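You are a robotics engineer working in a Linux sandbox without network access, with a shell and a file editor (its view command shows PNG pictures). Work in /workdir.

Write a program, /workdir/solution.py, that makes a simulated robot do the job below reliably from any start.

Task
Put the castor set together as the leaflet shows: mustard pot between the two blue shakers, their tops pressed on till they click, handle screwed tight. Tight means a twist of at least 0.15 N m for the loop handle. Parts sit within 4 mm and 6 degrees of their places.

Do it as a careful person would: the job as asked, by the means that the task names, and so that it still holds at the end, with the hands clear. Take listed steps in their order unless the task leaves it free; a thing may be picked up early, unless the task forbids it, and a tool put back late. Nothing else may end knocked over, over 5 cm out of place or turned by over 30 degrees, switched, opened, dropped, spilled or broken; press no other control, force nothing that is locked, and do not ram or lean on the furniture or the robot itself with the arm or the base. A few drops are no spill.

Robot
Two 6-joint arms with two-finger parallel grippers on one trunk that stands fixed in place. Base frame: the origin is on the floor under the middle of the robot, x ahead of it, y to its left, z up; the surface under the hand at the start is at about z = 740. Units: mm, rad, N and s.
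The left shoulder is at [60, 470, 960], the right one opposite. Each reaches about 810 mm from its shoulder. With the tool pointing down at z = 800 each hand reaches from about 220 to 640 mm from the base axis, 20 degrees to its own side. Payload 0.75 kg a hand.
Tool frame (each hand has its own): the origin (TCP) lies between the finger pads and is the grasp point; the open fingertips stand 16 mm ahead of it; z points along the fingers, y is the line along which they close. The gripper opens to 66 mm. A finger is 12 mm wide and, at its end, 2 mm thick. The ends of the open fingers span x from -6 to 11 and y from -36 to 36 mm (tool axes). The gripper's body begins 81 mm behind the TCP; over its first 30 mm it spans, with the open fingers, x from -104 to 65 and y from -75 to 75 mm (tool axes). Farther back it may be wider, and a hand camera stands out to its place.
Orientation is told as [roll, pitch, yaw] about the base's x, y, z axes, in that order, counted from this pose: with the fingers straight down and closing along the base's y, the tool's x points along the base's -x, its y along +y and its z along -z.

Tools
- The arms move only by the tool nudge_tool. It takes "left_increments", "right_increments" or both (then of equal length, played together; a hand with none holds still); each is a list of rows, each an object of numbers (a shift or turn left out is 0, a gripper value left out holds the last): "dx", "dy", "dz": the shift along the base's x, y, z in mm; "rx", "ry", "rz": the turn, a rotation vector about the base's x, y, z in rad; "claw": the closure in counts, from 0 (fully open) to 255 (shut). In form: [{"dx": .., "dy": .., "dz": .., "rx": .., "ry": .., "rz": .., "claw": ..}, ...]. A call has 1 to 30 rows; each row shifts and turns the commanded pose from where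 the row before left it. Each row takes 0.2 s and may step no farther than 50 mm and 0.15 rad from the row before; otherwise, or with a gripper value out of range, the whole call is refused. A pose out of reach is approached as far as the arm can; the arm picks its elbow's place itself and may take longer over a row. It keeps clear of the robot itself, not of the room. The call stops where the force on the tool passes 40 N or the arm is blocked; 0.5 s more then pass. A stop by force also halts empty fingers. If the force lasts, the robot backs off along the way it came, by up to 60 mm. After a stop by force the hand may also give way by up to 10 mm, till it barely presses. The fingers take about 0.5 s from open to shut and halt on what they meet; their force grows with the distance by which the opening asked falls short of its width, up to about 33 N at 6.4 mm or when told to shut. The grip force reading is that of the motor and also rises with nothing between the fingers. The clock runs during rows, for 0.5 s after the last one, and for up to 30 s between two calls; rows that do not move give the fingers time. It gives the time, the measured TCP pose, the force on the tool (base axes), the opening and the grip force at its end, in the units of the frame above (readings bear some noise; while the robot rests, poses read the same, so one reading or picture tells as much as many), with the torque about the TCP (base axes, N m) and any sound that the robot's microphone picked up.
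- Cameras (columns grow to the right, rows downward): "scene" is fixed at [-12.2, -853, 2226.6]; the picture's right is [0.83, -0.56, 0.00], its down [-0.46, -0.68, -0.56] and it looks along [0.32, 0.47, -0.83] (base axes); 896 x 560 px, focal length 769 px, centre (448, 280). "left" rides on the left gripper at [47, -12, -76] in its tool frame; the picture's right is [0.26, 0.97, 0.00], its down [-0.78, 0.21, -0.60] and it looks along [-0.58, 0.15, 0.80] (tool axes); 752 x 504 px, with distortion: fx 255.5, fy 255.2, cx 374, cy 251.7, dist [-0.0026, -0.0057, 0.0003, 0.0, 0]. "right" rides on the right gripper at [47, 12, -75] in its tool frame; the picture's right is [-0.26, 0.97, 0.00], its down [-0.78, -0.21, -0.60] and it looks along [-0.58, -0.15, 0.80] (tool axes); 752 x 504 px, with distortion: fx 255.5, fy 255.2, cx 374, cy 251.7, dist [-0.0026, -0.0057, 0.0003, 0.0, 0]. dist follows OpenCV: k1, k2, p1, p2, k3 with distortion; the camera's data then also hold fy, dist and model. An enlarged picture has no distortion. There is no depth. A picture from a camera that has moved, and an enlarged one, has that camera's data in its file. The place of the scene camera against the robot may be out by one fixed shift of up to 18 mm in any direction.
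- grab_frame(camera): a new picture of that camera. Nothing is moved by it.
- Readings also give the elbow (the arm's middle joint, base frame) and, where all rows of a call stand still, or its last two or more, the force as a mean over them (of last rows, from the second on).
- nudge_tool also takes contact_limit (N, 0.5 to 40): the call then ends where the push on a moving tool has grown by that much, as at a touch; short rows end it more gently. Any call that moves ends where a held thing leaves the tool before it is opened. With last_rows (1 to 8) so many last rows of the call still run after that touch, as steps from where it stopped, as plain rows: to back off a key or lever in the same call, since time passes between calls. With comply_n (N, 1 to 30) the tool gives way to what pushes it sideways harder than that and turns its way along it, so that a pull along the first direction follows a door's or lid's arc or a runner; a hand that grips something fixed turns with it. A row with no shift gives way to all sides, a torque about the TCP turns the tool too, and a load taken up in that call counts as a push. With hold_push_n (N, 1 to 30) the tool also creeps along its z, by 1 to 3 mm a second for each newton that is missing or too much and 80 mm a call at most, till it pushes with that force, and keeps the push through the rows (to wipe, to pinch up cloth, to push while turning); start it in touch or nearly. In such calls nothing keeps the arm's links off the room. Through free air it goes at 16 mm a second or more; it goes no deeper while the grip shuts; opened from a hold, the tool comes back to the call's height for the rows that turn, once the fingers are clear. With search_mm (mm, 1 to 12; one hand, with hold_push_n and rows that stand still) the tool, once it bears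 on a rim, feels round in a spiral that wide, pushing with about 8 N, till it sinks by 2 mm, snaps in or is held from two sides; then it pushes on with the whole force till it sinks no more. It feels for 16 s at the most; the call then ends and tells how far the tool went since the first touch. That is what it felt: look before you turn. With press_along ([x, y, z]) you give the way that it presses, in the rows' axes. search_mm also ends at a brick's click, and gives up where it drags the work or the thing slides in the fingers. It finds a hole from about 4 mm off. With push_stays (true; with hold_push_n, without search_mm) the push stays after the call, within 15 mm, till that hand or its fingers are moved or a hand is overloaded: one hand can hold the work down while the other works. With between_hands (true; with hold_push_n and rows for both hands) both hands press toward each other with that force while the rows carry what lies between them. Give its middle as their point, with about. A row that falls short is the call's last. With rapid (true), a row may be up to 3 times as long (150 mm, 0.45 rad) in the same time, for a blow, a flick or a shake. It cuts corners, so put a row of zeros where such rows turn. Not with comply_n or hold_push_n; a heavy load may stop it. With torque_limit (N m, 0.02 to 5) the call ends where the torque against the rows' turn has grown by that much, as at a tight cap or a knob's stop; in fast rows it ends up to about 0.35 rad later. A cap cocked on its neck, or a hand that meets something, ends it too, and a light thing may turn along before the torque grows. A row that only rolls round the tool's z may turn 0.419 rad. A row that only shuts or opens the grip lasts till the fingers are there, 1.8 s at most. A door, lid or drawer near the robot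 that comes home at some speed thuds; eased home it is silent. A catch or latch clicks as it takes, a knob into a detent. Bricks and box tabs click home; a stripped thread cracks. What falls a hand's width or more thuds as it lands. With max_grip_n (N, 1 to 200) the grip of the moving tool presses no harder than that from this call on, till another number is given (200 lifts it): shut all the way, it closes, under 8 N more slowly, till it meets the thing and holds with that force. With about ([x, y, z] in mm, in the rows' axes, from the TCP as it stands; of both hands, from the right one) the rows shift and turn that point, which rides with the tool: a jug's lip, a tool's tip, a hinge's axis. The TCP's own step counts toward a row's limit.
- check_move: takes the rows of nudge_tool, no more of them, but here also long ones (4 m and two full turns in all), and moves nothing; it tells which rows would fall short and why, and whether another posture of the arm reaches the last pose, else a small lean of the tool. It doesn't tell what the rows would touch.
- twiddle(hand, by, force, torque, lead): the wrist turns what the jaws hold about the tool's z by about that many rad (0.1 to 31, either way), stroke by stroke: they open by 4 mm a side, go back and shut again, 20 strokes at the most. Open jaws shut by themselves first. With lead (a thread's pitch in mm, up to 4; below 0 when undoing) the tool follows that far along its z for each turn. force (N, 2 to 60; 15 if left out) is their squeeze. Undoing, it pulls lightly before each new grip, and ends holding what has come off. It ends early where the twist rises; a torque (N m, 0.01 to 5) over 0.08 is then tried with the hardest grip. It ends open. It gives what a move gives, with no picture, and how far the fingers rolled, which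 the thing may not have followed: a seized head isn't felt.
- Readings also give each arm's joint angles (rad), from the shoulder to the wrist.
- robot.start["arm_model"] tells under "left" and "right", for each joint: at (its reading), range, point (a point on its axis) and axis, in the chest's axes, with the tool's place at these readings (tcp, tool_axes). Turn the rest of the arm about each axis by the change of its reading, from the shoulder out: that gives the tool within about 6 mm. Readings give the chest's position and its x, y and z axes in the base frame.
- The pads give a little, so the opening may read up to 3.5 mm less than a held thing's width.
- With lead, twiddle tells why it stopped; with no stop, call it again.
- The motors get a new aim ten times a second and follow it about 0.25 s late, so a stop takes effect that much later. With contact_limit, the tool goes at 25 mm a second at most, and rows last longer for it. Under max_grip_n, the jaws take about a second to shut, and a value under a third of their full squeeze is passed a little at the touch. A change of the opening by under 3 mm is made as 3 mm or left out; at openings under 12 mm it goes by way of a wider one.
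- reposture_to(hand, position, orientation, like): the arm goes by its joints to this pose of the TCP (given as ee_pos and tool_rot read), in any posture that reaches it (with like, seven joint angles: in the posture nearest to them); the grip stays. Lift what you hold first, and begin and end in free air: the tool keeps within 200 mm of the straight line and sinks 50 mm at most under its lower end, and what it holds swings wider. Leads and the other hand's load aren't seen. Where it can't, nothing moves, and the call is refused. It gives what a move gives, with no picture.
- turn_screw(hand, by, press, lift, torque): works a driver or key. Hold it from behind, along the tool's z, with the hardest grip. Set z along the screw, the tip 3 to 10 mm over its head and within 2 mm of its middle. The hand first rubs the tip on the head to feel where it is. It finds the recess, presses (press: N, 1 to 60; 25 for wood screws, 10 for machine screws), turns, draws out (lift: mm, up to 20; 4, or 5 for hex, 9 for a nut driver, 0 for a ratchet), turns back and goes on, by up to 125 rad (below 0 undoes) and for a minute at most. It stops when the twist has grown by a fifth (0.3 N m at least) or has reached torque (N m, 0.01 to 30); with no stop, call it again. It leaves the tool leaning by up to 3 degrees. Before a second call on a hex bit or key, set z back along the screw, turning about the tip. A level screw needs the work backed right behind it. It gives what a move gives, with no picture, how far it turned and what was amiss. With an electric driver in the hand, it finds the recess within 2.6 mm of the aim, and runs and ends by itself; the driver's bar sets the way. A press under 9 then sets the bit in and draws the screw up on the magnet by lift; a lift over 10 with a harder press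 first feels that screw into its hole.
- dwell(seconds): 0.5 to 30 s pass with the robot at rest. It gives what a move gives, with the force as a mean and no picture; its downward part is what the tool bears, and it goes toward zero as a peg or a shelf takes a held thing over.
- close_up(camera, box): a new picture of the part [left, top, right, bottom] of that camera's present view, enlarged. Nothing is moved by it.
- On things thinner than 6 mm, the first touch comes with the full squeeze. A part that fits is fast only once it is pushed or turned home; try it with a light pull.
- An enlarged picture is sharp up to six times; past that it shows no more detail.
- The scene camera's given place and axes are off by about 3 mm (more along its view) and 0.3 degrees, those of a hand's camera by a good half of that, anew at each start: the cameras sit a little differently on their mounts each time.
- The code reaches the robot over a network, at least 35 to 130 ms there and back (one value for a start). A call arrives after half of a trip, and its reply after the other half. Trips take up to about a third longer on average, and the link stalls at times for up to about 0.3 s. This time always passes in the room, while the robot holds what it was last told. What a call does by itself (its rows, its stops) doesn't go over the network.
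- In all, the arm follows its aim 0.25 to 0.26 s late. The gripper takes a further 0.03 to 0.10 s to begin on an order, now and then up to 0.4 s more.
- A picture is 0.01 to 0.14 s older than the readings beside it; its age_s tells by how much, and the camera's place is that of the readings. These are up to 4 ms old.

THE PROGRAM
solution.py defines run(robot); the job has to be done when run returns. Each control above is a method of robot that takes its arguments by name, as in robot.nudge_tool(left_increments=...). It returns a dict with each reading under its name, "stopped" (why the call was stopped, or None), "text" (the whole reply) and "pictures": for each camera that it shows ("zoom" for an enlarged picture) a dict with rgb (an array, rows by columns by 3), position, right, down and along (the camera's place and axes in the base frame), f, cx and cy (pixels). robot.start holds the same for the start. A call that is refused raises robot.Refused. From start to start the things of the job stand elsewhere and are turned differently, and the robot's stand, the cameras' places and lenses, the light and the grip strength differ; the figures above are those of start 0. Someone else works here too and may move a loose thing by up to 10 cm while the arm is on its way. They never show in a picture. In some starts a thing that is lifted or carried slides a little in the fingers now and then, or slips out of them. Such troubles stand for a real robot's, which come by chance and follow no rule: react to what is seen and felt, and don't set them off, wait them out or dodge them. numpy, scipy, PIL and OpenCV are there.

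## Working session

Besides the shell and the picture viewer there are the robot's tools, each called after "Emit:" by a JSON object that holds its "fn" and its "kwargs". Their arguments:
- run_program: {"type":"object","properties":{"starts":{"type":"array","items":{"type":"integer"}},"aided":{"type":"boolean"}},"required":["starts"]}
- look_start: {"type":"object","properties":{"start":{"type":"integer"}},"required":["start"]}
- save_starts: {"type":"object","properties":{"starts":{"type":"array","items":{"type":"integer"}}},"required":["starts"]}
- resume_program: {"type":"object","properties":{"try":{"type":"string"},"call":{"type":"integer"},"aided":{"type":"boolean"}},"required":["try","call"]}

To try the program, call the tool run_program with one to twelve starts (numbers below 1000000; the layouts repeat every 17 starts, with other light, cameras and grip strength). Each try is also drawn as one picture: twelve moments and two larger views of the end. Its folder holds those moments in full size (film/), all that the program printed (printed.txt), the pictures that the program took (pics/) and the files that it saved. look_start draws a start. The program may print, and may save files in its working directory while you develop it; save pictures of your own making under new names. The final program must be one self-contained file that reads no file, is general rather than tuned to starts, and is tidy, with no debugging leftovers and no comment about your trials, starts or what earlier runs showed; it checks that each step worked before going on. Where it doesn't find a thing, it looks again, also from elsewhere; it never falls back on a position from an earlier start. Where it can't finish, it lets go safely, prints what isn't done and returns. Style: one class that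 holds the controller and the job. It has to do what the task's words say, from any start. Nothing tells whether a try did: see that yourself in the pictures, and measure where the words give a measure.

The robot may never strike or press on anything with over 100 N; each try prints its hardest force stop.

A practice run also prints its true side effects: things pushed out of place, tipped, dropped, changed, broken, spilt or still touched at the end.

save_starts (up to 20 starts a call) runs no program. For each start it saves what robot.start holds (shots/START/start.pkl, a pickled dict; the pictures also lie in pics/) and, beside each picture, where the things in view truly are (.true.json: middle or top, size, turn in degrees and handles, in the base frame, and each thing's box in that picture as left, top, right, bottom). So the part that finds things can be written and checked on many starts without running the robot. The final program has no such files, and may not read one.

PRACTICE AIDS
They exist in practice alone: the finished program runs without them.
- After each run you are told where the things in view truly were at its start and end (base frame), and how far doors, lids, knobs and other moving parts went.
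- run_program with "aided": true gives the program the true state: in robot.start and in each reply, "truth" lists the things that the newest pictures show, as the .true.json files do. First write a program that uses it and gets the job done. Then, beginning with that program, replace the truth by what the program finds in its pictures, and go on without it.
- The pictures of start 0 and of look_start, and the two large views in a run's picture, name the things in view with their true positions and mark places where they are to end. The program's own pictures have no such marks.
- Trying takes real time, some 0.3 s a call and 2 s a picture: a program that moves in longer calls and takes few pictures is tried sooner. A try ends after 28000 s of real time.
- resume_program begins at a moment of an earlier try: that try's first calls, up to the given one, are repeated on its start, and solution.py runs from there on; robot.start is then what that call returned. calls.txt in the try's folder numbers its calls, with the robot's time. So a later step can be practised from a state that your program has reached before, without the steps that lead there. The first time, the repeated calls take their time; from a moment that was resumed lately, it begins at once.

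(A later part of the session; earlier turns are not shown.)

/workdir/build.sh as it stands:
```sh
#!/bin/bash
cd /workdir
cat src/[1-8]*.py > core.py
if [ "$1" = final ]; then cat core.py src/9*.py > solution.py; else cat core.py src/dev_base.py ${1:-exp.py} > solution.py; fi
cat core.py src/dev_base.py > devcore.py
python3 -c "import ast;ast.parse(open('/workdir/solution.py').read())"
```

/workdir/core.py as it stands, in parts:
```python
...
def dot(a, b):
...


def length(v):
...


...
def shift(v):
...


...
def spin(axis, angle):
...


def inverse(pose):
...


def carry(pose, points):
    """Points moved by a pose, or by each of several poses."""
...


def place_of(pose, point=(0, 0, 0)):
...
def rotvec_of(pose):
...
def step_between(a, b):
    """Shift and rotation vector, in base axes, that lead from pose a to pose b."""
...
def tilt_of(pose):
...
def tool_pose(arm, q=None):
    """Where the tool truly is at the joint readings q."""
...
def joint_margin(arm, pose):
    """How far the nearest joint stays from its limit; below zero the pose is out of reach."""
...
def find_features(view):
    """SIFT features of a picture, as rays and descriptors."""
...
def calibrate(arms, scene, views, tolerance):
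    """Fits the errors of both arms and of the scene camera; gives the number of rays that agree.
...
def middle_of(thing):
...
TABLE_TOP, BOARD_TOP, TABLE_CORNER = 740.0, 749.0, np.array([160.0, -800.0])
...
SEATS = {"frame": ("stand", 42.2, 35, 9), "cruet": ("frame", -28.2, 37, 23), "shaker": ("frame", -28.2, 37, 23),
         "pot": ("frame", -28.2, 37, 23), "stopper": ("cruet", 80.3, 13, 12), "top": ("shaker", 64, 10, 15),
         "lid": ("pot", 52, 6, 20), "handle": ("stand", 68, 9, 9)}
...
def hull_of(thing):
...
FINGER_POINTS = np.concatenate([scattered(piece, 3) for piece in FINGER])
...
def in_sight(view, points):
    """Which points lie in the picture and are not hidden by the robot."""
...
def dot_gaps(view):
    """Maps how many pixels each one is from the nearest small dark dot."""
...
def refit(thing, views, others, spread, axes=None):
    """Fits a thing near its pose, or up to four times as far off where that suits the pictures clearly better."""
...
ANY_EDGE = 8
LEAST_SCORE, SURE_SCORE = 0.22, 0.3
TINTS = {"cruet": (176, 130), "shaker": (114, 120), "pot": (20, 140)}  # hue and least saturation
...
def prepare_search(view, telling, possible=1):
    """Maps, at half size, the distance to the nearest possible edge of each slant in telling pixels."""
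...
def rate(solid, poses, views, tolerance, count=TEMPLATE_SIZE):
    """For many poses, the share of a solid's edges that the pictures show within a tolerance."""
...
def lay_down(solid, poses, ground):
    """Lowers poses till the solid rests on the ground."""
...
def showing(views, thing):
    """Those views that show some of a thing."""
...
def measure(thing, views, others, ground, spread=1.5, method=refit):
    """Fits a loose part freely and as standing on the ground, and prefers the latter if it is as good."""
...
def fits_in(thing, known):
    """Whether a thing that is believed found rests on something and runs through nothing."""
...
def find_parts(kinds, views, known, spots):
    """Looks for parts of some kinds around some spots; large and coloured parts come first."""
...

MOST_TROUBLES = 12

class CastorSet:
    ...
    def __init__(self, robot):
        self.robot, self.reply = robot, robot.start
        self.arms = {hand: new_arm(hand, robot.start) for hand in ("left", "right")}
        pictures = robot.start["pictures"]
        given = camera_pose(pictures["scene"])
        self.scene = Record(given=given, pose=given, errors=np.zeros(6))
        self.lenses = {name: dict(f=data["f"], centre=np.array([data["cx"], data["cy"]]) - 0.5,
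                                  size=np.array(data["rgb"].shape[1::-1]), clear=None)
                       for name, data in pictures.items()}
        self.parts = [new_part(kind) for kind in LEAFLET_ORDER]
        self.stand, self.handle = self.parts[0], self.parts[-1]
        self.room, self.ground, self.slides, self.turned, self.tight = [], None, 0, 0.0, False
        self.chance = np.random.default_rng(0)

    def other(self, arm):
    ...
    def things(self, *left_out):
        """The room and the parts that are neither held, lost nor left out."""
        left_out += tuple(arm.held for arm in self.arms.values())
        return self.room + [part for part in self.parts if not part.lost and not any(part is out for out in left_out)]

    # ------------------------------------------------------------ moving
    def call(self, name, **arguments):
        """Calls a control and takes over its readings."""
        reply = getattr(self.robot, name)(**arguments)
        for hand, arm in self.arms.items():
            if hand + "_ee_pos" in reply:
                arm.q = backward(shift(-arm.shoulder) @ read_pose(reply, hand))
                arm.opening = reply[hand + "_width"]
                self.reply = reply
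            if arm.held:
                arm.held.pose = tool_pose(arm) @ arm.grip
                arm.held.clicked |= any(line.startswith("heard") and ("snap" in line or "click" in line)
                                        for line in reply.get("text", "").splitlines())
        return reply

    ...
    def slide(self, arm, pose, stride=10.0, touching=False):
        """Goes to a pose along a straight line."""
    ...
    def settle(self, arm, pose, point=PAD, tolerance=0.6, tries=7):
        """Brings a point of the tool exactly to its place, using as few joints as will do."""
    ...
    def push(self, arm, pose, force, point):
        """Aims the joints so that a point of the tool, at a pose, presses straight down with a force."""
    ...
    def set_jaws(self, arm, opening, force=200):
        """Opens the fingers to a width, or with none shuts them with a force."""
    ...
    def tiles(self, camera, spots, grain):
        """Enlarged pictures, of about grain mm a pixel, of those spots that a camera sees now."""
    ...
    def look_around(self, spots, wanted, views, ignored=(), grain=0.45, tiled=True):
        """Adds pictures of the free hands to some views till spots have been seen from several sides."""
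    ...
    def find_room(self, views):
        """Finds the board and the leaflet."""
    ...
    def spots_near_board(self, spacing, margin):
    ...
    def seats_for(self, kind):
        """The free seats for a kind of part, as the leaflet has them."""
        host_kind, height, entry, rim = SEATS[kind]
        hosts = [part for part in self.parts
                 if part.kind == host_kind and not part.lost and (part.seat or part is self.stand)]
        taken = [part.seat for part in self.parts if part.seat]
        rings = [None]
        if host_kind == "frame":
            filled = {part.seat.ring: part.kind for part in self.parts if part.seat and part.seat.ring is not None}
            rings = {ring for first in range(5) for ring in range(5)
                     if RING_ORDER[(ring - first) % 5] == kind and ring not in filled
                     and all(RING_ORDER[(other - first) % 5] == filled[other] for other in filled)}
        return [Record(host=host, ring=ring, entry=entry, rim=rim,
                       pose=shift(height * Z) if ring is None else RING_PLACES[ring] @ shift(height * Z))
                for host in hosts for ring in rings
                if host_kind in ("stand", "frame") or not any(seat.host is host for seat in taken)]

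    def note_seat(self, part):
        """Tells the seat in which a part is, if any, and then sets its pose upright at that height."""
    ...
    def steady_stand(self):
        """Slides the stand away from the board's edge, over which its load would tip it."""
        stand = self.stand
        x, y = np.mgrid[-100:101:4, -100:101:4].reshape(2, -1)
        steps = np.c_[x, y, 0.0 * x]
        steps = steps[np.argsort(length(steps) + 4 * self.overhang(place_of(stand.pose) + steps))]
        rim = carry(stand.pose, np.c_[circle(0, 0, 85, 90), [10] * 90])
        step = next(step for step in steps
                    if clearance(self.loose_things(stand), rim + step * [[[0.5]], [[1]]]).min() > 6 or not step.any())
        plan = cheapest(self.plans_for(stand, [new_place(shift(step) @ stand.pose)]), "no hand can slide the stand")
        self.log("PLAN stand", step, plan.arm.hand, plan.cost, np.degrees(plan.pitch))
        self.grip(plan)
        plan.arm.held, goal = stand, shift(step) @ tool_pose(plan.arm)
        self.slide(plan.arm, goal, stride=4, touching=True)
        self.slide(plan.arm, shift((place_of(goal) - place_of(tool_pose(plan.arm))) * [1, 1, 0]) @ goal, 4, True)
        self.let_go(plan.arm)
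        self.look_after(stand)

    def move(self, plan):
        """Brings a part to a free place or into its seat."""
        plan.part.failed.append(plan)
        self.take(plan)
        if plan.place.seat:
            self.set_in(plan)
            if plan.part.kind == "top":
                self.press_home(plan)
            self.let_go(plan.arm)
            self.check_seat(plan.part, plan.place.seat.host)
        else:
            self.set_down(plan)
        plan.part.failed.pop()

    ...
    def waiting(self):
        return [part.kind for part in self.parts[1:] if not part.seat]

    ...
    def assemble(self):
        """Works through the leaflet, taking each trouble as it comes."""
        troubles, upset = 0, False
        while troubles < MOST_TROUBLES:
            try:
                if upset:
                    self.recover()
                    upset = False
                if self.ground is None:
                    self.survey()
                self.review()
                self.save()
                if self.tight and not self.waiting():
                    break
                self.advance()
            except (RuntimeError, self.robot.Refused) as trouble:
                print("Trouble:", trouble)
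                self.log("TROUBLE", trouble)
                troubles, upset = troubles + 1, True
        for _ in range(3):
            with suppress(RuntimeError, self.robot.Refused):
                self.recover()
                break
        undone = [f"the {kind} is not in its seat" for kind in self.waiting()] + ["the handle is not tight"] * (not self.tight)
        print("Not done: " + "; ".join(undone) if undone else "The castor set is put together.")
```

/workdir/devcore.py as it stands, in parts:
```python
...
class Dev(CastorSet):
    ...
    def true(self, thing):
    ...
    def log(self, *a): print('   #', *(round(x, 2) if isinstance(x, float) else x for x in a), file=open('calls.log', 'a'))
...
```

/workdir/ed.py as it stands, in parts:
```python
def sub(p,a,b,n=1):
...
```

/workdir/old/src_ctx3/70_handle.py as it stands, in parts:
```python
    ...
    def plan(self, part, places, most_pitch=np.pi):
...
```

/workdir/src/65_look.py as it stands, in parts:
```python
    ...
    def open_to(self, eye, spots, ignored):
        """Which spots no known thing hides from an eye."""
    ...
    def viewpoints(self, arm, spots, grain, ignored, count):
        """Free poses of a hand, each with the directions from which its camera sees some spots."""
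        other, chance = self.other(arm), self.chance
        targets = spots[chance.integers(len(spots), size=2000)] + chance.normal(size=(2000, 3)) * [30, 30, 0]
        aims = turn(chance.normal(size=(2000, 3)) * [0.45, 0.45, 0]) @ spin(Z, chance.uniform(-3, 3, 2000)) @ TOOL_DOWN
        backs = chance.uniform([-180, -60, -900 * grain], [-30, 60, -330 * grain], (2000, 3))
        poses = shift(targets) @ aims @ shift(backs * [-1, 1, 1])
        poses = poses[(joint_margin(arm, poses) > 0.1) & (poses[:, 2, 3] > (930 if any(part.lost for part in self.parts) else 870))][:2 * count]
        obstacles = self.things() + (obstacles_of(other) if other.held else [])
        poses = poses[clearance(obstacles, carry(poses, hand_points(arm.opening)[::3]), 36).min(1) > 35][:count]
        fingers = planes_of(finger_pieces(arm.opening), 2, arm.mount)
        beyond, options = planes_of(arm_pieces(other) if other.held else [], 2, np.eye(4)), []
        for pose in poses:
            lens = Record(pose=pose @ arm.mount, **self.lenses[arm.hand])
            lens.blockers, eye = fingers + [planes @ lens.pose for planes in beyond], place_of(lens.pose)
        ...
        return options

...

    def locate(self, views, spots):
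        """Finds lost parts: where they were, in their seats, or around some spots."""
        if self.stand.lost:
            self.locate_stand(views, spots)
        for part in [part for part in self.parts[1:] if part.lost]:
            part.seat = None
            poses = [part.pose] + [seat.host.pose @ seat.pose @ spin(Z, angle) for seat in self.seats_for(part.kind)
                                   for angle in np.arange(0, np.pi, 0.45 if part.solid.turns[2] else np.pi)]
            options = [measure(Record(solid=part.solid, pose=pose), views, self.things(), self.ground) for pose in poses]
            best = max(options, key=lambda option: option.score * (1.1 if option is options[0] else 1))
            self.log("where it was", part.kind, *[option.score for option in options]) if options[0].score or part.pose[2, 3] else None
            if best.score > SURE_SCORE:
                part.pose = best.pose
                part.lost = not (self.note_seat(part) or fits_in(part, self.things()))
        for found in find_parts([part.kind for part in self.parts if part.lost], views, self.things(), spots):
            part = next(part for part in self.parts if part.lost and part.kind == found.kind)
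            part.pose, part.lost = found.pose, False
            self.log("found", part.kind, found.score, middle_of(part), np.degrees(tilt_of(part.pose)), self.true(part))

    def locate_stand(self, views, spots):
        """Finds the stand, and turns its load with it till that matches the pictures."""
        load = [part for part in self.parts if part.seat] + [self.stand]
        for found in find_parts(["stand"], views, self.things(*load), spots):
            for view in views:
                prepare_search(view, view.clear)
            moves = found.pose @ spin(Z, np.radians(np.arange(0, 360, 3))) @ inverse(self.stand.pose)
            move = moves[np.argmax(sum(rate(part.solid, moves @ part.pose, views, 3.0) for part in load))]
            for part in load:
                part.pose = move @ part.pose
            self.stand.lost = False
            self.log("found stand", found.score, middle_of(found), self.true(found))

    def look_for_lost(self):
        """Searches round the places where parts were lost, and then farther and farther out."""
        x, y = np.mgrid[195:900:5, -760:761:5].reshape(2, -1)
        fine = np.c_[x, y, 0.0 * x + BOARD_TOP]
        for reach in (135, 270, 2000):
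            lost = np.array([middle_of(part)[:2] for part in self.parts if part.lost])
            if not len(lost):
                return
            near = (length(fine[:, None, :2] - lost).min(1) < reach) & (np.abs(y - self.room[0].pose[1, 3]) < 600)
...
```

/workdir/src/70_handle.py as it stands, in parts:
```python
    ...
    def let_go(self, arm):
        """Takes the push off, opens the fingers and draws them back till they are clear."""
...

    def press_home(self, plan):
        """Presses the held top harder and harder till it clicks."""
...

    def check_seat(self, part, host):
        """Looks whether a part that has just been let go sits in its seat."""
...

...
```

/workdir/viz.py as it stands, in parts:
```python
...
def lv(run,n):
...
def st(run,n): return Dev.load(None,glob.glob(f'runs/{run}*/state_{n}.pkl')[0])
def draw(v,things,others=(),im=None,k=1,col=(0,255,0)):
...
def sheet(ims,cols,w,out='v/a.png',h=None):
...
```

```bash
cd /workdir && ./lg 033_start8 | awk '/PLAN stroke/{exit} 1' | grep -E "PLAN|host|set down|found|doubt|check" | cut -c1-150; grep "found stand" runs/033_start8/calls.log | head -4
```

```text
# PLAN stand [44. 48.  0.] left 0.07 -20.0
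# set down 0.66 [442.2  19.  787.8] 0.0 [443.  22. 787.   0.]
# PLAN frame left 1 0.07 pitch -20 18 [442.2  19.  791.4] 0
# host stand 0.57 [ 0.  0. -0.]
# host stand 0.45 [ 0.5 -0.4 -0.4]
# host stand 0.51 [-0.1  0.  -0.2]
# check frame 0.52 [-1.1  2.2 -1.1] 0.18 [159, 160, 161]
# PLAN cruet left 1 0.28 pitch -40 82 [437.2  75.4 762.6] 0
# host frame 0.55 [ 0.1 -0.3  0.3]
# host frame 0.53 [-0.   0.1  0. ]
# host frame 0.49 [-0.7  1.   0.2]
# check cruet 0.62 [-0.8 -1.2 -0. ] 0.26 [199, 200, 201]
# PLAN cruet right 1 1.9 pitch -60 82 [386.3  30.2 763.1] 0
# host frame 0.52 [-0.2 -0.1 -0.2]
# host frame 0.47 [0.  0.2 0.2]
# host frame 0.47 [-0.1  0.1  0.1]
# check cruet 0.61 [-1.2 -0.1 -3.5] 0.42 [243, 244, 245]
# PLAN shaker right 1 1.1 pitch -10 48 [414.2 -30.2 763.2] 0
# doubt stand scene 0.42 1679 [-0.8  5.  -0.4] [273]
# PLAN shaker right 1 1.11 pitch 10 48 [413.2 -29.1 763. ] 0
# host frame 0.51 [-0.1 -0.3  0.1]
# host frame 0.52 [-0.1 -0.1  0.1]
# host frame 0.49 [-0.4 -1.   0. ]
# check shaker 0.57 [0.6 0.4 0.8] 0.78 [328, 329]
# PLAN shaker right 1 1.82 pitch -40 48 [493.9  42.4 763.2] 0
# host frame 0.5 [-0.1 -0.5 -0.2]
# host frame 0.54 [0.  0.1 0.1]
# host frame 0.55 [0.  0.1 0.1]
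# check shaker 0.63 [-0.2  0.6 -0.2] 0.35 [368, 369]
# PLAN pot right 1 0.31 pitch -20 51 [480.5 -23.8 763.1] 0
# host frame 0.55 [0.3 0.3 0. ]
# host frame 0.5 [-0.  -0.3 -0.1]
# host frame 0.52 [0.  0.  0.1]
# check pot 0.61 [-0.2 -0.1 -0.1] 0.27 [401, 402]
# PLAN stopper right 1 0.1 pitch -20 30 [387.4  32.8 843.3] 0
# host cruet 0.63 [-0.6 -2.  -0.1]
# host cruet 0.57 [-0.  -0.3 -0.2]
# host cruet 0.53 [ 0.2  0.2 -0.1]
# check stopper 0.53 [-1.8 -0.5 -0.6] 0.52 [443, 444]
# PLAN stopper right 1 0.28 pitch -40 30 [436.3  77.6 843.3] 0
# host cruet 0.65 [-0.5 -1.5 -0.3]
# host cruet 0.62 [-0.   0.1  0. ]
# host cruet 0.61 [-0.5 -1.2 -0. ]
# check stopper 0.5 [0.2 0.2 0.1] 0.54 [480, 481]
# PLAN top right 1 0.42 pitch -10 11 [413.9 -32.3 827.2] 0
# host shaker 0.57 [-0.8  0.6 -0.2]
# host shaker 0.41 [-0.3  0.2  0.3]
# host shaker 0.4 [-0.9  0.5  0. ]
# check top 0.66 [0.6 0.7 2.7] 0.85 [526, 527]
# PLAN top right 1 1.01 pitch -50 11 [495.3  42.4 827.1] 0
# host shaker 0.65 [-0.4 -0.6 -0.1]
# host shaker 0.5 [0.1 0.1 0.1]
# host shaker 0.54 [-0.4 -0.  -0. ]
# check top 0.65 [ 0.1  0.7 -0.9] 1.71 [565, 566]
# PLAN lid right 1 0.42 pitch -40 26 [481.7 -23.9 815.2] 0
# host pot 0.64 [ 0.  -0.2 -0.2]
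# host pot 0.58 [-0.1  0.2  0.1]
# host pot 0.53 [-1.8 -0.7 -0.1]
# check lid 0.46 [-0.4 -1.1 -1. ] 0.56 [597, 598]
# PLAN handle left 2 4.16 pitch -70 33 [505. 365. 749.] 0
# set down 0.47 [506.8 367.2 807.5] 0.0 [508. 370. 805.   0.]
# PLAN handle left 1 0.07 pitch -20 33 [442.7  19.1 816.4] 0
# host stand 0.56 [-0.2 -0.5  0. ]
# host stand 0.59 [ 0.1 -0.2 -0. ]
# host stand 0.51 [0.1 0.  0.1]
# check handle 0.53 [-0.2  0.  -0.9] 0.24 [669, 670, 671]
# doubt stand scene 0.4 1399 [-0.4  5.1 -0.3] [672]
   # found stand 0.58 [402.5 -25.9 787. ] [403. -22. 787.   0.]
   # found stand 0.38 [442.7  19.1 787. ] [443.  22. 787.   0.]
   # found stand 0.32 [442.9  19.  787.5] [444.  22. 787.   0.]
   # found stand 0.41 [456.2  20.1 787.4] [457.  23. 787.   0.]
```

```bash
cd /workdir && cat src/35_solids.py | sed -n 1,109p; cat src/20_arm.py | sed -n 1,113p
```

```text
# ---------------------------------------------------------------- solids

SMOOTH, SHARP, DOTTED = range(3)
SIDES = unit(np.array([side for side in product(range(-2, 3), repeat=3) if max(map(abs, side)) == 2], float))


def lathe(profile, pose=np.eye(4), dots=()):
    """A body of revolution about z. Its profile (r, z, r, z, ...) runs up on the outside.

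    The dots, each as r, z and the surface's slope there, are rings of small dark holes.
    """
    corners = np.reshape(profile, (-1, 2)).astype(float)
    bottom, (radius, top) = corners[:, 1].min(), corners.max(0)
    low, high = np.array([0, bottom - 40]), np.array([radius + 40, top + 40])
    mask = np.zeros(((high - low) * 4).astype(int)[::-1], np.uint8)
    cv2.fillPoly(mask, [np.round((corners - low) * 4).astype(np.int32)], 1)
    field = (cv2.distanceTransform(1 - mask, cv2.DIST_L2, 5) - cv2.distanceTransform(mask, cv2.DIST_L2, 5)) / 4

    outline = np.concatenate([np.linspace(a, b, int(np.linalg.norm(b - a) / 3) + 1, endpoint=False)
                              for a, b in zip(corners, np.roll(corners, -1, 0))])
    runs = np.roll(outline, -1, 0) - outline
    normals = unit(runs[:, ::-1] * [1, -1])
    before = np.roll(normals, 1, 0)
    count = int(np.clip(2.5 * radius, 24, 100))
    pitch = 2 * np.pi / count

    def swept(pairs, offset=0.0):
        angles = (np.arange(count)[:, None] + offset) * pitch
        r, z = pairs.T
        return np.stack([r * np.cos(angles), r * np.sin(angles), z + 0 * angles], -1).reshape(-1, 3)

    radii = outline * [1, 0]
    rings = [swept(outline), swept(radii, 0.5) - swept(radii, -0.5), swept(before), swept(normals)]
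    ribs = [swept(outline + runs / 2, 0.5), swept(runs, 0.5), swept(normals), swept(normals, 1)]
    r, z, slope = np.reshape(dots, (-1, 3)).T
    faces, widths = swept(np.c_[np.sin(slope), np.cos(slope)]), np.c_[r + 3, 0 * r]
    dotted = [swept(np.c_[r, z]), swept(widths, 0.5) - swept(widths, -0.5), faces, faces]
    edges = np.stack([np.concatenate(parts) for parts in zip(rings, ribs, dotted)], 1)
    styles = np.r_[np.tile(np.where(dot(before, normals) < 0.8, SHARP, SMOOTH), count),
                   [SMOOTH] * len(ribs[0]), [DOTTED] * len(faces)]
    solid = np.hypot(*edges[:, 0, :2].T) > 0.1
    return placed(Record(field=field, edges=edges[solid], styles=styles[solid],
                         low=np.array([-radius, -radius, bottom]), high=np.array([radius, radius, top])), pose)


def block(size, pose=np.eye(4)):
    """A box about the origin."""
    half, edges = np.array(size) / 2, []
    for along, sign_a, sign_b in product(range(3), (-1, 1), (-1, 1)):
        run, a, b = np.roll(np.eye(3), -along, 0) * [[1], [sign_a], [sign_b]]
        count = int(np.clip(size[along] / 4, 1, 60))
        edges += [[(a + b + run * share) * half, run * size[along] / count, a, b]
                  for share in (2 * np.arange(count) + 1) / count - 1]
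    return placed(Record(field=None, edges=np.array(edges), styles=np.full(len(edges), SHARP),
                         low=-half, high=half), pose)


def placed(body, pose):
    """Moves a body's edges, each a point, its run and the normals of its two faces, to a pose."""
    body.edges = body.edges @ pose[:3, :3].T
    body.edges[:, 0] += place_of(pose)
    body.inward = inverse(pose)
    return body


def solid_of(*bodies):
    """A solid of several bodies. Its turns tell by what angle about each axis its outline moves 1 mm."""
    edges = np.concatenate([body.edges for body in bodies])
    hull = edges[np.unique((edges[:, 0] @ SIDES.T).argmax(0)), 0]
    low, high = hull.min(0), hull.max(0)
    spokes = hull - (low + high) / 2
    is_round = len(bodies) == 1 and bodies[0].field is not None
    return Record(bodies=bodies, edges=edges, styles=np.concatenate([body.styles for body in bodies]),
                  hull=hull, low=low, high=high, middle=(low + high) / 2, radius=length(spokes).max(),
                  turns=[1, 1, not is_round] / length(np.cross(spokes[:, None], np.eye(3))).max(0))


def depth_in(body, x, y, z):
    """The distance of points, in a body's own axes, from its surface; below zero inside."""
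    if body.field is None:
        beyond = np.abs([x, y, z]) - body.high[:, None]
        return np.linalg.norm(np.maximum(beyond, 0), axis=0) + np.minimum(beyond.max(0), 0)
    return map_coordinates(body.field, [(z - body.low[2] + 40) * 4, np.hypot(x, y) * 4], order=1, mode="nearest")


def clearance(things, points, reach=30.0):
    """The distance of points from the nearest of some things, as far as it is within a reach."""
    flat = points.reshape(1, -1, 3).astype("f4")
    least = np.full(flat.shape[1], reach, "f4")
    for thing in things if flat.size else ():
        own = carry(inverse(thing.pose), flat)
        close = np.flatnonzero(cv2.inRange(own, thing.solid.low - reach, thing.solid.high + reach))
        for body in thing.solid.bodies if len(close) else ():
            local = carry(body.inward, own[:, close])
            near = np.flatnonzero(cv2.inRange(local, body.low - reach, body.high + reach))
            least[close[near]] = np.minimum(least[close[near]], depth_in(body, *local[0, near].T))
    return least.reshape(points.shape[:-1])


def middle_of(thing):
    return place_of(thing.pose, thing.solid.middle)


def circle(r, z, radius, count=12):
    """The profile of a round wire."""
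    angles = 2 * np.pi * np.arange(count) / count
    return np.c_[r + radius * np.cos(angles), z + radius * np.sin(angles)]


# ---------------------------------------------------------------- the arms

UPPER_ARM, ELBOW_BEND, FOREARM, HAND = 305.85, 0.19595, 300.0, 199.7
JOINT_LOW = np.array([-2.9, -1.6, 0.42, -2.0, 0.16, -2.9])
JOINT_HIGH = np.array([2.9, 1.225, 2.9, 2.0, 2.1, 2.9])
DEAD_BAND = np.array([2.2, 19.0, 8.0, 3.0, 1.5, 3.0]) / 1000  # how far each joint trails its aim
STIFFNESS = np.array([130.0, 250, 420, 20, 115, 10]) * 1000  # N mm for each radian
SHOULDER_SAG = 6e-5  # for each mm of reach
TOOL_DOWN = spin(Y, np.pi)
FULL_OPENING = 66.0

# What the calibration finds for an arm, and how large each item may be: six joint offsets, the
# lean and shift of its base, and the shift and turn of its camera on the mount.
ARM_ERRORS = np.array([0.07] * 6 + [0.012] * 2 + [4.0] * 3 + [1.5] * 3 + [0.003] * 3)
SCENE_ERRORS = np.array([12.0] * 3 + [0.005] * 3)

# Bearing inward, radius and height from the shoulder; then tilt, roll and lean of the tool.
CALIBRATION_POSTURES = [
    (0.15, 330, 90, 0.25, 0.5, 0.0), (0.10, 470, 0, 0.0, -0.3, 0.35), (0.30, 500, -10, 0.0, -1.3, -0.3),
    (0.45, 540, 20, 0.7, -0.5, 0.0), (0.50, 400, 60, 0.1, 0.5, -0.4), (0.65, 520, -10, -0.1, 1.4, 0.0),
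    (0.90, 560, 30, 0.2, 0.0, 0.4), (0.95, 620, 0, 0.8, -0.9, 0.2), (0.80, 430, 40, 0.3, -0.9, -0.35)]


def forward(q):
    """The tool's pose, seen from the shoulder, at the joint angles q."""
    q = np.moveaxis(q, -1, 0)
    upper = spin(Z, q[0]) @ spin(Y, q[1] + ELBOW_BEND) @ shift(UPPER_ARM * Z)
    wrist = upper @ spin(Y, q[2] - ELBOW_BEND) @ shift(FOREARM * Z)
    return wrist @ spin(Z, q[3]) @ spin(Y, q[4]) @ spin(Z, q[5]) @ shift(HAND * Z)


def backward(pose):
    """Joint angles for tool poses seen from the shoulder; out of reach the arm is stretched."""
    wrist = place_of(pose, -HAND * Z)
    waist = heading(wrist)
    cosine = ((wrist ** 2).sum(-1) - UPPER_ARM ** 2 - FOREARM ** 2) / (2 * UPPER_ARM * FOREARM)
    elbow = np.arccos(np.clip(cosine, -1, 1))
    shoulder = (np.arctan2(np.hypot(wrist[..., 0], wrist[..., 1]), wrist[..., 2])
                - np.arctan2(FOREARM * np.sin(elbow), UPPER_ARM + FOREARM * np.cos(elbow)))
    rest = spin(Y, -shoulder - elbow) @ spin(Z, -waist) @ pose
    return np.stack([waist, shoulder - ELBOW_BEND, elbow + ELBOW_BEND, heading(rest[..., :3, 2]),
                     tilt_of(rest), np.arctan2(rest[..., 2, 1], -rest[..., 2, 0])], -1)


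def read_pose(reply, hand):
    pose = shift(reply[hand + "_ee_pos"])
    pose[:3, :3] = Rotation.from_euler("xyz", reply[hand + "_tool_rot"]).as_matrix()
    return pose @ TOOL_DOWN


def camera_pose(data):
    pose = shift(data["position"])
    axes = np.column_stack([data["right"], data["down"], data["along"]])
    pose[:3, :3] = Rotation.from_matrix(axes).as_matrix()
    return pose


def new_arm(hand, start):
    """An arm's state: its calibration, its joints as read and as aimed, and what it holds."""
    shoulder = np.add(start["arm_model"][hand]["point"][1], start["chest position"])
    q = backward(shift(-shoulder) @ read_pose(start, hand))
    arm = Record(hand=hand, side=np.sign(shoulder[1]), shoulder=shoulder, q=q, aim=aim_for(q, 0),
                 slack=np.zeros(6), opening=FULL_OPENING, held=None, plan=None, parked=False, given_mount=np.eye(4))
    set_errors(arm, np.zeros(len(ARM_ERRORS)))
    return arm


def set_errors(arm, errors):
    arm.errors, arm.offsets = errors, errors[:6]
    arm.base = shift(arm.shoulder + errors[8:11]) @ turn([*errors[6:8], 0])
    arm.mount = stepped(arm.given_mount, errors[11:17])


def tool_pose(arm, q=None):
    """Where the tool truly is at the joint readings q."""
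    return arm.base @ forward((arm.q if q is None else q) + arm.offsets)


def joints_for(arm, pose):
    return backward(inverse(arm.base) @ pose) - arm.offsets


def joint_margin(arm, pose):
    """How far the nearest joint stays from its limit; below zero the pose is out of reach."""
    q = joints_for(arm, pose)
    return np.minimum(q - JOINT_LOW, JOINT_HIGH - q).min(-1)


def radial_pose(arm, position, tilt=0.0, roll=0.0, lean=0.0):
    """The tool at a position, tilted outward from the shoulder, leant aside and rolled."""
    outward = heading(np.subtract(position, arm.shoulder))
    return (shift(position) @ spin(Z, outward) @ spin(Y, -tilt) @ spin(X, lean) @ spin(Z, roll)
            @ TOOL_DOWN)


def jacobian(arm, point):
    """How a point of the tool moves (mm) for each radian of each joint."""
    places = place_of(tool_pose(arm, arm.q + 0.001 * np.eye(7, 6)), point)
    return (places[:6] - places[6]).T / 0.001


def aim_for(q, slack):
    """The joint command at which the joints come to rest at q, arriving from the side of slack."""
    reach = np.hypot(*place_of(forward(q))[:2])
    return q + slack * DEAD_BAND - [0, SHOULDER_SAG * reach, 0, 0, 0, 0]


def eased(count):
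    """Shares of a way for a number of rows, with a soft start and end."""
    share = np.arange(1, count + 1) / count
    return share - 0.8 * np.sin(2 * np.pi * share) / (2 * np.pi)
```

```bash
cd /workdir && cat ed.py && python3 - <<'E'
from ed import sub
sub('45', '''    view.ridges = cv2.merge([np.cos(angles) * strength, np.sin(angles) * strength])
    return view
''', '''    view.ridges = (128.5 + 127 * cv2.merge([np.cos(angles) * strength, np.sin(angles) * strength])).astype(np.uint8)
    return view


def unpacked(ridges):
    """The cosines and sines, scaled by strength, that some ridges hold as bytes."""
    return cv2.split((ridges.astype("f4") - 128) / 127)
''')
sub('45', '''    cosine, sine = cv2.split(cv2.remap(view.ridges, *spots, cv2.INTER_LINEAR))''', '''    cosine, sine = unpacked(cv2.remap(view.ridges, *spots, cv2.INTER_LINEAR, borderValue=(128, 128)))''')
sub('50', '''    cosine, sine = cv2.split(view.ridges)''', '''    cosine, sine = unpacked(view.ridges)''')
sub('45', '''    """Maps how many pixels each one is from the nearest small dark dot."""''', '''    """Maps how many eighths of a pixel each one is from the nearest small dark dot."""''')
sub('45', '''view.dots = cv2.distanceTransform((~peaks).astype(np.uint8), cv2.DIST_L2, 5)''', '''view.dots = cv2.convertScaleAbs(cv2.distanceTransform((~peaks).astype(np.uint8), cv2.DIST_L2, 5), alpha=8)''')
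sub('45', '''        gaps = cv2.remap(dot_gaps(view), *spots, cv2.INTER_LINEAR, borderValue=99)
        gaps /= 10 * length(beside - pixels)[:, None]''', '''        gaps = cv2.remap(dot_gaps(view), *spots, cv2.INTER_LINEAR, borderValue=255) / 80 / length(beside - pixels)[:, None]''')
sub('50', '''    guesses = lay_down(solid, guesses, ground)
''', '''    guesses = np.concatenate([lay_down(solid, some, ground) for some in np.array_split(guesses, 10)])
''')
sub('30', '''np.sqrt(descriptors / descriptors.sum(1, keepdims=True))''', '''np.sqrt(descriptors / descriptors.sum(1, keepdims=True)).astype("f2")''')
sub('30', '''(words_a @ words_b.T)''', '''(words_a.astype("f4") @ words_b.astype("f4").T)''')
sub('65', '''        self.find_room(wide)
        spots = self.spots_near_board(40, 100)
        views = self.look_around(spots, 3.5, self.tiles("scene", spots, 0.5))
        calibrate(self.arms, self.scene, wide + views, 0.008)
''', '''        self.find_room(wide)
        for view in wide:
            del view.rgb, view.ridges, view.gaps, view.clear
        spots = self.spots_near_board(40, 100)
        views = self.look_around(spots, 3.5, self.tiles("scene", spots, 0.5))
        calibrate(self.arms, self.scene, wide + views, 0.008)
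''')
sub('30', '''        view.features = view.features or find_features(view)''', '''        if view.features is None:
            view.features = find_features(view)''')
sub('30', '''    if len(points) < 10:
        return None''', '''    if len(points) < 10:
        return ()''')
E
./build.sh; python3 - <<'E'
s=open('/workdir/mem.py').read()
s=s.replace('''V=[lv(run,n) for n in ns]
for v in V: del v.jpg, v.things
''','''def ld(ns):
    V=[lv(run,n) for n in ns]
    for v in V: del v.jpg, v.things
    return V
V=ld(ns[:19])
calibrate(d.arms,d.scene,V,.012)
''').replace("wide=V[:19]; V=V[19:]","wide=V").replace("rss('room')","rss('room')\nfor v in wide: del v.rgb,v.ridges,v.gaps,v.clear\nV=ld(ns[19:]); rss('tiles')")
open('/workdir/mem.py','w').write(s)
E
export OMP_NUM_THREADS=1 OPENBLAS_NUM_THREADS=1; python3 mem.py
```

```text
def sub(p,a,b,n=1):
    import glob
    p=glob.glob(f'/workdir/src/{p}*')[0]
    s=open(p).read(); assert s.count(a)>=1,(p,a); open(p,'w').write(s.replace(a,b) if n==0 else s.replace(a,b,n))
import 117 107 private 62 0.4
views 19 {(np.int64(752), np.int64(503)), (np.int64(896), np.int64(560))} 266 189 private 137 4.1
room 266 200 private 147 6.8
tiles 266 263 private 210 7.7
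cal 329 260 private 207 16.1
locate 329 255 private 201 39.7
[('stand', False, array([ 518.9, -176.6,  787.4])), ('frame', False, array([514.4,  55.9, 761.2])), ('cruet', False, array([ 675.3, -161.5,  795.2])), ('cruet', False, array([ 452.3, -431.8,  796. ])), ('shaker', False, array([ 549.9, -374.4,  786.2])), ('shaker', False, array([ 551.4, -304.2,  785.9])), ('pot', False, array([ 634.1, -460.4,  778.3])), ('stopper', False, array([ 647.5, -305.4,  768.9])), ('stopper', False, array([ 477.5, -659.1,  749.8])), ('top', False, array([ 479.6, -372.9,  760.4])), ('top', False, array([ 481.1, -302.9,  760.6])), ('lid', False, array([ 406.5, -321.9,  760.6])), ('handle', False, array([568.6, 267.3, 755.4]))]
plan 329 255 private 201 39.7
```

```bash
cd /workdir && for r in 033_start15 033_start8; do ./lg $r | awk '/PLAN top/{c=1} /PLAN lid/{c=0} c' | grep -E "PLAN|held|lowered|press|check|before|snap" | cut -c1-170; done
```

```text
# PLAN top right 1 0.31 pitch 0 11 [ 475.  -139.7  827.6] 0
# before grasp top 0.61 583 [-0.5 -0.4 -0.1] [-0.  0. -0.] [416, 417, 418]
# held top 0.67 271 [ 0.3 -0.7 -1. ] [ 1.   0.5 -0. ] [435, 436]
# held top 0.57 447 [-0.4 -0.3 -1.1] [ 0.1  0.6 -0. ] [438, 439, 442]
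# lowered 4 [-2.4 -0.4  3.6]
# lowered -2 [-0.8  0.2  1.8]
# press 10 [-0.9  0.1  1.6] [7.9, 4.6, 13.1] False
# press 15 [-0.9 -0.1  1.4] [-5.5, -5.6, 15.7] False
# press 19 [-1.  -0.1  1.4] [-0.9, -1.5, 19.9] False
# press 23 [-0.9 -0.1  1.3] [1.3, -0.1, 24.0] False
# press 27 [-1.2 -0.1  1.1] [-3.8, -4.2, 25.9] False
# press 31 [-1.3 -0.2  1.2] [-10.0, -9.5, 26.9] False
# PLAN top right 1 0.55 pitch 20 11 [ 474.8 -140.1  827.3] 0
# before grasp top 0.69 254 [0.4 0.1 0.1] [-0.6 -0.7 -0. ] [487]
# held top 0.7 230 [-0.2  0.4  0.8] [-0.2  0.5 -0. ] [500]
# held top 0.69 379 [ 1.2  0.7 -0.4] [-0.3  0.4 -0. ] [502, 504]
# lowered 4 [-0.7 -0.5  5.2]
# lowered -2 [-0.6  0.4  1.2]
# press 10 [-0.4 -0.1  0.9] [-1.4, 1.2, 11.4] False
# press 15 [-0.7 -1.6 -0. ] [-1.2, 0.9, 14.0] False
# press 19 [-1.4 -2.4 -3.3] [7.9, 6.7, 16.9] False
# press 23 [-1.2 -2.6 -3.5] [1.3, 1.8, 25.2] False
# press 27 [-1.  -2.6 -3.8] [7.1, 5.7, 28.6] True
# check top 0.67 [0.1 1.9 4.3] 1.36 [523, 524]
# PLAN top right 1 0.66 pitch -20 11 [ 574.2 -181.   827.4] 0
# before grasp top 0.57 285 [ 0.2  0.2 -0.2] [ 0. -0.  0.] [532, 533]
# held top 0.62 255 [-0.5 -0.4 -0.7] [-0.1 -0.8 -0. ] [541, 542]
# held top 0.59 263 [ 0.1 -0.1  0.3] [ 0.2  0.  -0. ] [544, 545]
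# lowered 4 [-1.4 -1.3  4.6]
# lowered -2 [-0.7 -0.3  1.3]
# press 10 [-0.9 -0.7  1.2] [-4.1, -2.0, 10.5] False
# press 15 [-1.1 -0.9  1. ] [-3.7, -2.0, 16.0] False
# press 19 [-0.9 -1.1  0.1] [9.6, 5.9, 21.3] True
# check top 0.65 [ 0.2  0.3 -0.2] 0.83 [563, 564]
# PLAN top right 1 0.42 pitch -10 11 [413.9 -32.3 827.2] 0
# before grasp top 0.58 466 [0.  0.1 0.1] [-0.  0.  0.] [486, 487]
# held top 0.65 328 [ 1.2  0.1 -1. ] [-0.5 -0.2  0. ] [502, 503]
# held top 0.64 484 [-0.8  0.3 -0.6] [-0.2 -0.2  0. ] [505, 506, 508]
# lowered 4 [-0.9 -0.5  2.9]
# lowered -2 [0.2 0.8 1.3]
# press 10 [-0.3  0.7  0.6] [5.7, 7.0, 15.0] False
# press 15 [-1.1 -0.3 -3.4] [-3.9, -5.2, 15.1] False
# press 19 [-0.9 -0.2 -4.1] [-8.8, -10.0, 22.3] True
# check top 0.66 [0.6 0.7 2.7] 0.85 [526, 527]
# PLAN top right 1 1.01 pitch -50 11 [495.3  42.4 827.1] 0
# before grasp top 0.6 372 [ 0.4 -0.6 -0.3] [-0.  0. -0.] [533, 534]
# held top 0.66 316 [-0.7  0.7 -1.1] [-0.5  0.7  0.3] [543, 544]
# held top 0.64 317 [ 0.2 -0.  -0. ] [-0.1 -0.1  0.1] [546, 547]
# lowered 4 [-1.  -1.1  1.5]
# lowered -2 [0.4 0.6 1.1]
# press 10 [ 0.  -0.9 -0.3] [4.4, 5.1, 13.2] True
# check top 0.65 [ 0.1  0.7 -0.9] 1.71 [565, 566]
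```

```bash
cd /workdir && python3 - <<'E'
from ed import sub
# ---- seated parts stay obstacles while in doubt; the set is followed as one
sub('60', '''        """The room and the parts that are neither held, lost nor left out."""
        left_out += tuple(arm.held for arm in self.arms.values())
        return self.room + [part for part in self.parts if not part.lost and not any(part is out for out in left_out)]
''', '''        """The room and the parts that are found or seated, but not those held or left out."""
        left_out += tuple(arm.held for arm in self.arms.values())
        return self.room + [part for part in self.parts
                            if (part.seat or not part.lost) and not any(part is out for out in left_out)]

    def lost(self):
        return [part for part in self.parts if part.lost]

    def seated(self):
        return [part for part in self.parts if part.seat]
''')
sub('60', '''                arm.held.pose = tool_pose(arm) @ arm.grip
                arm.held.clicked |= any(line.startswith("heard") and ("snap" in line or "click" in line)
                                        for line in reply.get("text", "").splitlines())
''', '''                arm.held.pose = tool_pose(arm) @ arm.grip
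        self.at_hand.clicked |= any(line.startswith("heard") and ("snap" in line or "click" in line)
                                    for line in reply.get("text", "").splitlines())
''')
sub('60', '''        self.stand, self.handle = self.parts[0], self.parts[-1]
''', '''        self.stand, self.handle, self.at_hand = self.parts[0], self.parts[-1], self.parts[0]
''')
sub('65', '''        poses = poses[(joint_margin(arm, poses) > 0.1) & (poses[:, 2, 3] > (930 if any(part.lost for part in self.parts) else 870))][:2 * count]
''', '''        floor = 45 + max([885] + [hull_of(part)[:, 2].max() for part in self.seated()]) if self.lost() else 870
        poses = poses[(joint_margin(arm, poses) > 0.1) & (poses[:, 2, 3] > floor)][:2 * count]
''')
s=open('src/65_look.py').read()
a=s.index('    def locate(self'); 
s=s[:a]+'''    def locate(self, views, spots):
        """Finds lost parts: where they were, in a seat, or around some spots."""
        if any(part.lost for part in [self.stand] + self.seated()):
            self.follow_stand(views, spots)
        for part in self.lost():
            free = [] if part.seat else self.seats_for(part.kind)
            places = [part.pose] if part.seat else [seat.host.pose @ seat.pose for seat in free]
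            angles = np.arange(0, np.pi, 0.45) if part.solid.turns[2] else [0]
            options = [measure(Record(solid=part.solid, pose=pose), views, self.things(part), self.ground)
                       for pose in [part.pose] + [place @ spin(Z, angle) for place in places for angle in angles]]
            best = max(options, key=lambda option: option.score * (1.1 if option is options[0] else 1))
            self.log("where it was", part.kind, *[option.score for option in options]) if options[0].score or part.pose[2, 3] else None
            if best.score > (LEAST_SCORE if part.seat or part is self.stand else SURE_SCORE):
                part.pose = best.pose
                part.lost = not (self.note_seat(part) or part is self.stand or fits_in(part, self.things(part)))
        loose = [part for part in self.lost() if part is not self.stand]
        for found in find_parts([part.kind for part in loose], views, self.things(*loose), spots):
            part = min((part for part in self.lost() if part.kind == found.kind), key=lambda part: bool(part.seat))
            part.pose, part.seat, part.lost = found.pose, None, False
            self.log("found", part.kind, found.score, middle_of(part), np.degrees(tilt_of(part.pose)), self.true(part))

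    def follow_stand(self, views, spots):
        """Shifts and turns the stand and its load, as one, till they match the pictures."""
        stand, load = self.stand, [self.stand] + self.seated()
        places = [stand.pose] + [found.pose for found in find_parts(["stand"], views, self.things(*load), spots)]
        for view in views:
            prepare_search(view, view.clear)
        poses = np.concatenate([place @ spin(Z, np.radians(np.arange(0, 360, 3))) for place in places])
        for spread in (2.0, 1.0, 0.5, 0.0):
            rates = np.mean([rate(part.solid, poses @ inverse(stand.pose) @ part.pose, views, 3.0) for part in load], 0)
            x, y, angle = spread * self.chance.normal(size=(3, 100)) * (np.arange(100) > 0)
            poses = poses[rates.argmax()] @ shift(np.c_[x, y, 0 * x]) @ spin(Z, angle / 60)
        move = poses[0] @ inverse(stand.pose)
        self.log("follow", len(places), rates.max(), step_between(stand.pose, poses[0])[:3], np.degrees(rotvec_of(move)[2]), self.true(stand))
        if rates.max() > LEAST_RATE:
            for part in load:
                part.pose = move @ part.pose

    def look_for_lost(self):
        """Searches round the places where parts were lost, and then farther and farther out."""
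        x, y = np.mgrid[195:900:5, -760:761:5].reshape(2, -1)
        fine = np.c_[x, y, 0.0 * x + BOARD_TOP]
        for reach in (135, 270, 2000):
            near = np.any([length((fine - middle_of(part))[:, :2]) < reach for part in self.lost()], 0)
            near = near & (np.abs(y - self.room[0].pose[1, 3]) < 600)
            if near.any():
                spots = fine[near & (x % 40 == 0) & (y % 40 == 0)] + 8 * Z
                spots = np.concatenate([spots] + [hull_of(part)[::8] for part in self.lost() if part.seat])
                self.locate(self.look_around(spots, 3.5, self.tiles("scene", spots, 0.5)), fine[near])
        if self.lost():
            self.patience -= PATIENCE // 3
            raise RuntimeError(f"the {self.lost()[0].kind} is nowhere to be seen")

    def review(self):
        """Checks the parts that the cameras see as they stand, and finds those that have moved."""
        unchecked = [part for part in self.parts if not part.lost]
        for camera in ("scene", "right", "left"):
            lens = self.lens(camera)
            eye = place_of(lens.pose)
            shown = [part for part in unchecked if length(middle_of(part) - eye) < 3 * lens.f
                     and np.mean(in_sight(lens, hull_of(part)) & self.open_to(eye, hull_of(part), [part])) > 0.55]
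            views = self.tiles(camera, np.concatenate([hull_of(part)[::4] for part in shown]), 0.6) if shown else []
            for part in shown:
                seen = refit(copy(part), showing(views, part), self.things(part), 0.7 * np.r_[1, 1, 0.5, part.solid.turns / 2])
                if seen.evidence > 3 * part.solid.radius:
                    part.lost = seen.score < LEAST_SCORE or length(middle_of(seen) - middle_of(part)) > 4.5
                    unchecked = [other for other in unchecked if other is not part]
                    if part.lost: self.log("doubt", part.kind, camera, seen.score, int(seen.evidence), middle_of(seen) - middle_of(part), [view.n for view in views])
        self.log("unchecked", *[part.kind for part in unchecked])
        self.look_for_lost()
'''
open('src/65_look.py','w').write(s)
sub('50','LEAST_SCORE, SURE_SCORE = 0.22, 0.3','LEAST_SCORE, SURE_SCORE, LEAST_RATE = 0.22, 0.3, 0.25')
sub('80','''        host_kind, height, entry, rim = SEATS[kind]
''','''        host_kind, height, entry, rim = SEATS.get(kind, [None] * 4)
''')
sub('80','''        return [part.kind for part in self.parts[1:] if not part.seat]''','''        return [part.kind for part in self.parts[1:] if part.lost or not part.seat]''')
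sub('80','''        troubles, upset = 0, False
        while troubles < MOST_TROUBLES:''','''        upset = False
        while self.patience > 0:''')
sub('80','''troubles, upset = troubles + 1, True''','''self.patience, upset = self.patience - 1, True''')
sub('60','MOST_TROUBLES = 12','PATIENCE = 15  # how many steps may fail')
sub('60','''        self.chance = np.random.default_rng(0)
''','''        self.patience, self.chance = PATIENCE, np.random.default_rng(0)
''')
# ---- tops are pressed with the fingertips
s=open('src/70_handle.py').read()
a=s.index('    def press_home'); b=s.index('    def check_seat')
s=s[:a]+'''    def press_home(self, arm, top):
        """Presses on a top's crown with the shut fingertips, harder and harder till it clicks."""
        self.set_jaws(arm, 0)
        tool = tool_pose(arm)
        tip = FINGER_POINTS[carry(tool, FINGER_POINTS)[:, 2].argmin()] * [1, 0, 1]
        pose = shift(place_of(top.pose, top.solid.high[2] * Z) - place_of(tool, tip)) @ tool
        self.slide(arm, shift(10 * Z) @ pose, stride=6)
        self.settle(arm, shift(5 * Z) @ pose, tip, 0.8)
        self.slide(arm, pose, stride=3, touching=True)
        for force in (4, 10, 15, 19, 23, 27, 31):
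            height = tool_pose(arm)[2, 3] - pose[2, 3]
            if not top.clicked and height > -7:
                self.push(arm, shift(height * Z) @ pose, force, tip)
                self.log("press", force, place_of(tool_pose(arm), tip) - place_of(pose, tip), self.reply[arm.hand + "_contact_force"], top.clicked)
        self.push(arm, tool_pose(arm), 0, tip)
        self.slide(arm, shift(15 * Z) @ pose @ shift(-15 * Z))
        self.set_jaws(arm, 40)
        if not top.clicked:
            raise RuntimeError("the top does not click")

'''+s[b:]
open('src/70_handle.py','w').write(s)
sub('80','''            if plan.part.kind == "top":
                self.press_home(plan)
            self.let_go(plan.arm)
''','''            self.let_go(plan.arm)
            if plan.part.kind == "top":
                self.press_home(plan.arm, plan.part)
''')
sub('80','''        plan.part.failed.append(plan)
''','''        self.at_hand = plan.part
        plan.part.failed.append(plan)
''')
E
./build.sh; cat > t.py <<'E'
from viz import *
run='033_start8'; d=st(run,692); d.log=lambda *a:print(*[round(x,2) if isinstance(x,float) else x for x in a]); d.at_hand=d.handle; d.patience=15
import re
L=open(f'runs/{run}/calls.log').read().split('\n')
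i=[k for k,l in enumerate(L) if l.startswith('913 ')][0]; j=[k for k,l in enumerate(L) if 'where it was frame' in l][0]
ns=[int(l.split()[0]) for l in L[i+1:j] if ' pic ' in l]; print(ns)
V=[lv(run,n) for n in ns]
for p,(k,pose) in zip(d.parts,lv(run,912).parts): p.pose=pose
for p in d.parts[:-1]: p.lost=True
x, y = np.mgrid[195:900:5, -760:761:5].reshape(2, -1); fine = np.c_[x, y, 0.0 * x + BOARD_TOP]
near = np.any([length((fine - middle_of(part))[:, :2]) < 135 for part in d.lost()], 0)
t0=time.time(); d.locate(V,fine[near]); print(time.time()-t0,[(p.kind,p.lost,bool(p.seat)) for p in d.parts])
sheet([draw(v,d.parts) for v in V[:6]],3,600)
E
export OMP_NUM_THREADS=1 OPENBLAS_NUM_THREADS=1; python3 t.py
```

```text
[]
follow 1 0.0 [0. 0. 0.] 0.0 [444.  22. 787.   0.]
where it was stand 0.0
where it was frame 0.0 0.0 0.0 0.0 0.0 0.0 0.0 0.0
where it was cruet 0.0 0.0
where it was cruet 0.0 0.0
where it was shaker 0.0 0.0
where it was shaker 0.0 0.0
where it was pot 0.0 0.0
where it was stopper 0.0 0.0
where it was stopper 0.0 0.0
where it was top 0.0 0.0
where it was top 0.0 0.0
where it was lid 0.0 0.0Traceback (most recent call last):
  File "/workdir/t.py", line 12, in <module>
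    t0=time.time(); d.locate(V,fine[near]); print(time.time()-t0,[(p.kind,p.lost,bool(p.seat)) for p in d.parts])
                    ~~~~~~~~^^^^^^^^^^^^^^
  File "/workdir/devcore.py", line 1404, in locate
    for found in find_parts([part.kind for part in loose], views, self.things(*loose), spots):
                 ~~~~~~~~~~^^^^^^^^^^^^^^^^^^^^^^^^^^^^^^^^^^^^^^^^^^^^^^^^^^^^^^^^^^^^^^^^^^
  File "/workdir/devcore.py", line 903, in find_parts
    options = [thing for kind in wanted for thing in candidates(kind, views, known + found, spots, ground)]
                                                     ~~~~~~~~~~^^^^^^^^^^^^^^^^^^^^^^^^^^^^^^^^^^^^^^^^^^^
  File "/workdir/devcore.py", line 866, in candidates
    gaps, seen = np.swapaxes([edge_gaps(view, *project(view, spots + 8 * Z), ANY_EDGE) for view in views], 0, 1)
                 ~~~~~~~~~~~^^^^^^^^^^^^^^^^^^^^^^^^^^^^^^^^^^^^^^^^^^^^^^^^^^^^^^^^^^^^^^^^^^^^^^^^^^^^^^^^^^^^
    return _wrapfunc(a, 'swapaxes', axis1, axis2)
    return _wrapit(obj, method, *args, **kwds)
    result = getattr(arr, method)(*args, **kwds)
numpy.exceptions.AxisError: axis2: axis 1 is out of bounds for array of dimension 1
```

```bash
cd /workdir && sed -i "s/j=\[k for k,l in enumerate(L) if 'where it was frame' in l\]\[0\]/j=[k for k,l in enumerate(L) if 'where it was frame' in l and k>i][0]/" t.py && export OMP_NUM_THREADS=1 OPENBLAS_NUM_THREADS=1; python3 t.py
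```

```text
[914, 916, 917, 918, 920, 923, 924, 927, 928, 930]
follow 2 0.72 [13.7  1.8 -0.2] -16.01 [444.  22. 787.   0.]
where it was stand 0.51
where it was frame 0.42 0.42 0.1 0.08 0.41 0.09 0.29 0.42
  seat [-0.5  0.3  0.6] 0.19
where it was cruet 0.46 0.46
  seat [-1.1 -0.   0.3] 0.18
where it was cruet 0.4 0.4
  seat [0.8 0.2 0.4] 0.41
where it was shaker 0.42 0.42
  seat [-1.6  0.5  1.3] 0.6
where it was shaker 0.42 0.42
  seat [-0.1  0.3  1.4] 0.17
where it was pot 0.35 0.35
  seat [-2.2 -0.5  2.2] 0.97
where it was stopper 0.47 0.47
  seat [0.2 0.5 0.4] 0.32
where it was stopper 0.48 0.48
  seat [ 0.  -0.7  0.6] 0.74
where it was top 0.58 0.58
  seat [ 0.1 -0.2  1. ] 0.52
where it was top 0.55 0.55
  seat [-0.3  0.1  1.4] 0.27
where it was lid 0.35 0.35
  seat [-0.3 -0.3  0.2] 0.34
7.138345956802368 [('stand', False, False), ('frame', False, True), ('cruet', False, True), ('cruet', False, True), ('shaker', False, True), ('shaker', False, True), ('pot', False, True), ('stopper', False, True), ('stopper', False, True), ('top', False, True), ('top', False, True), ('lid', False, True), ('handle', np.False_, True)]
```

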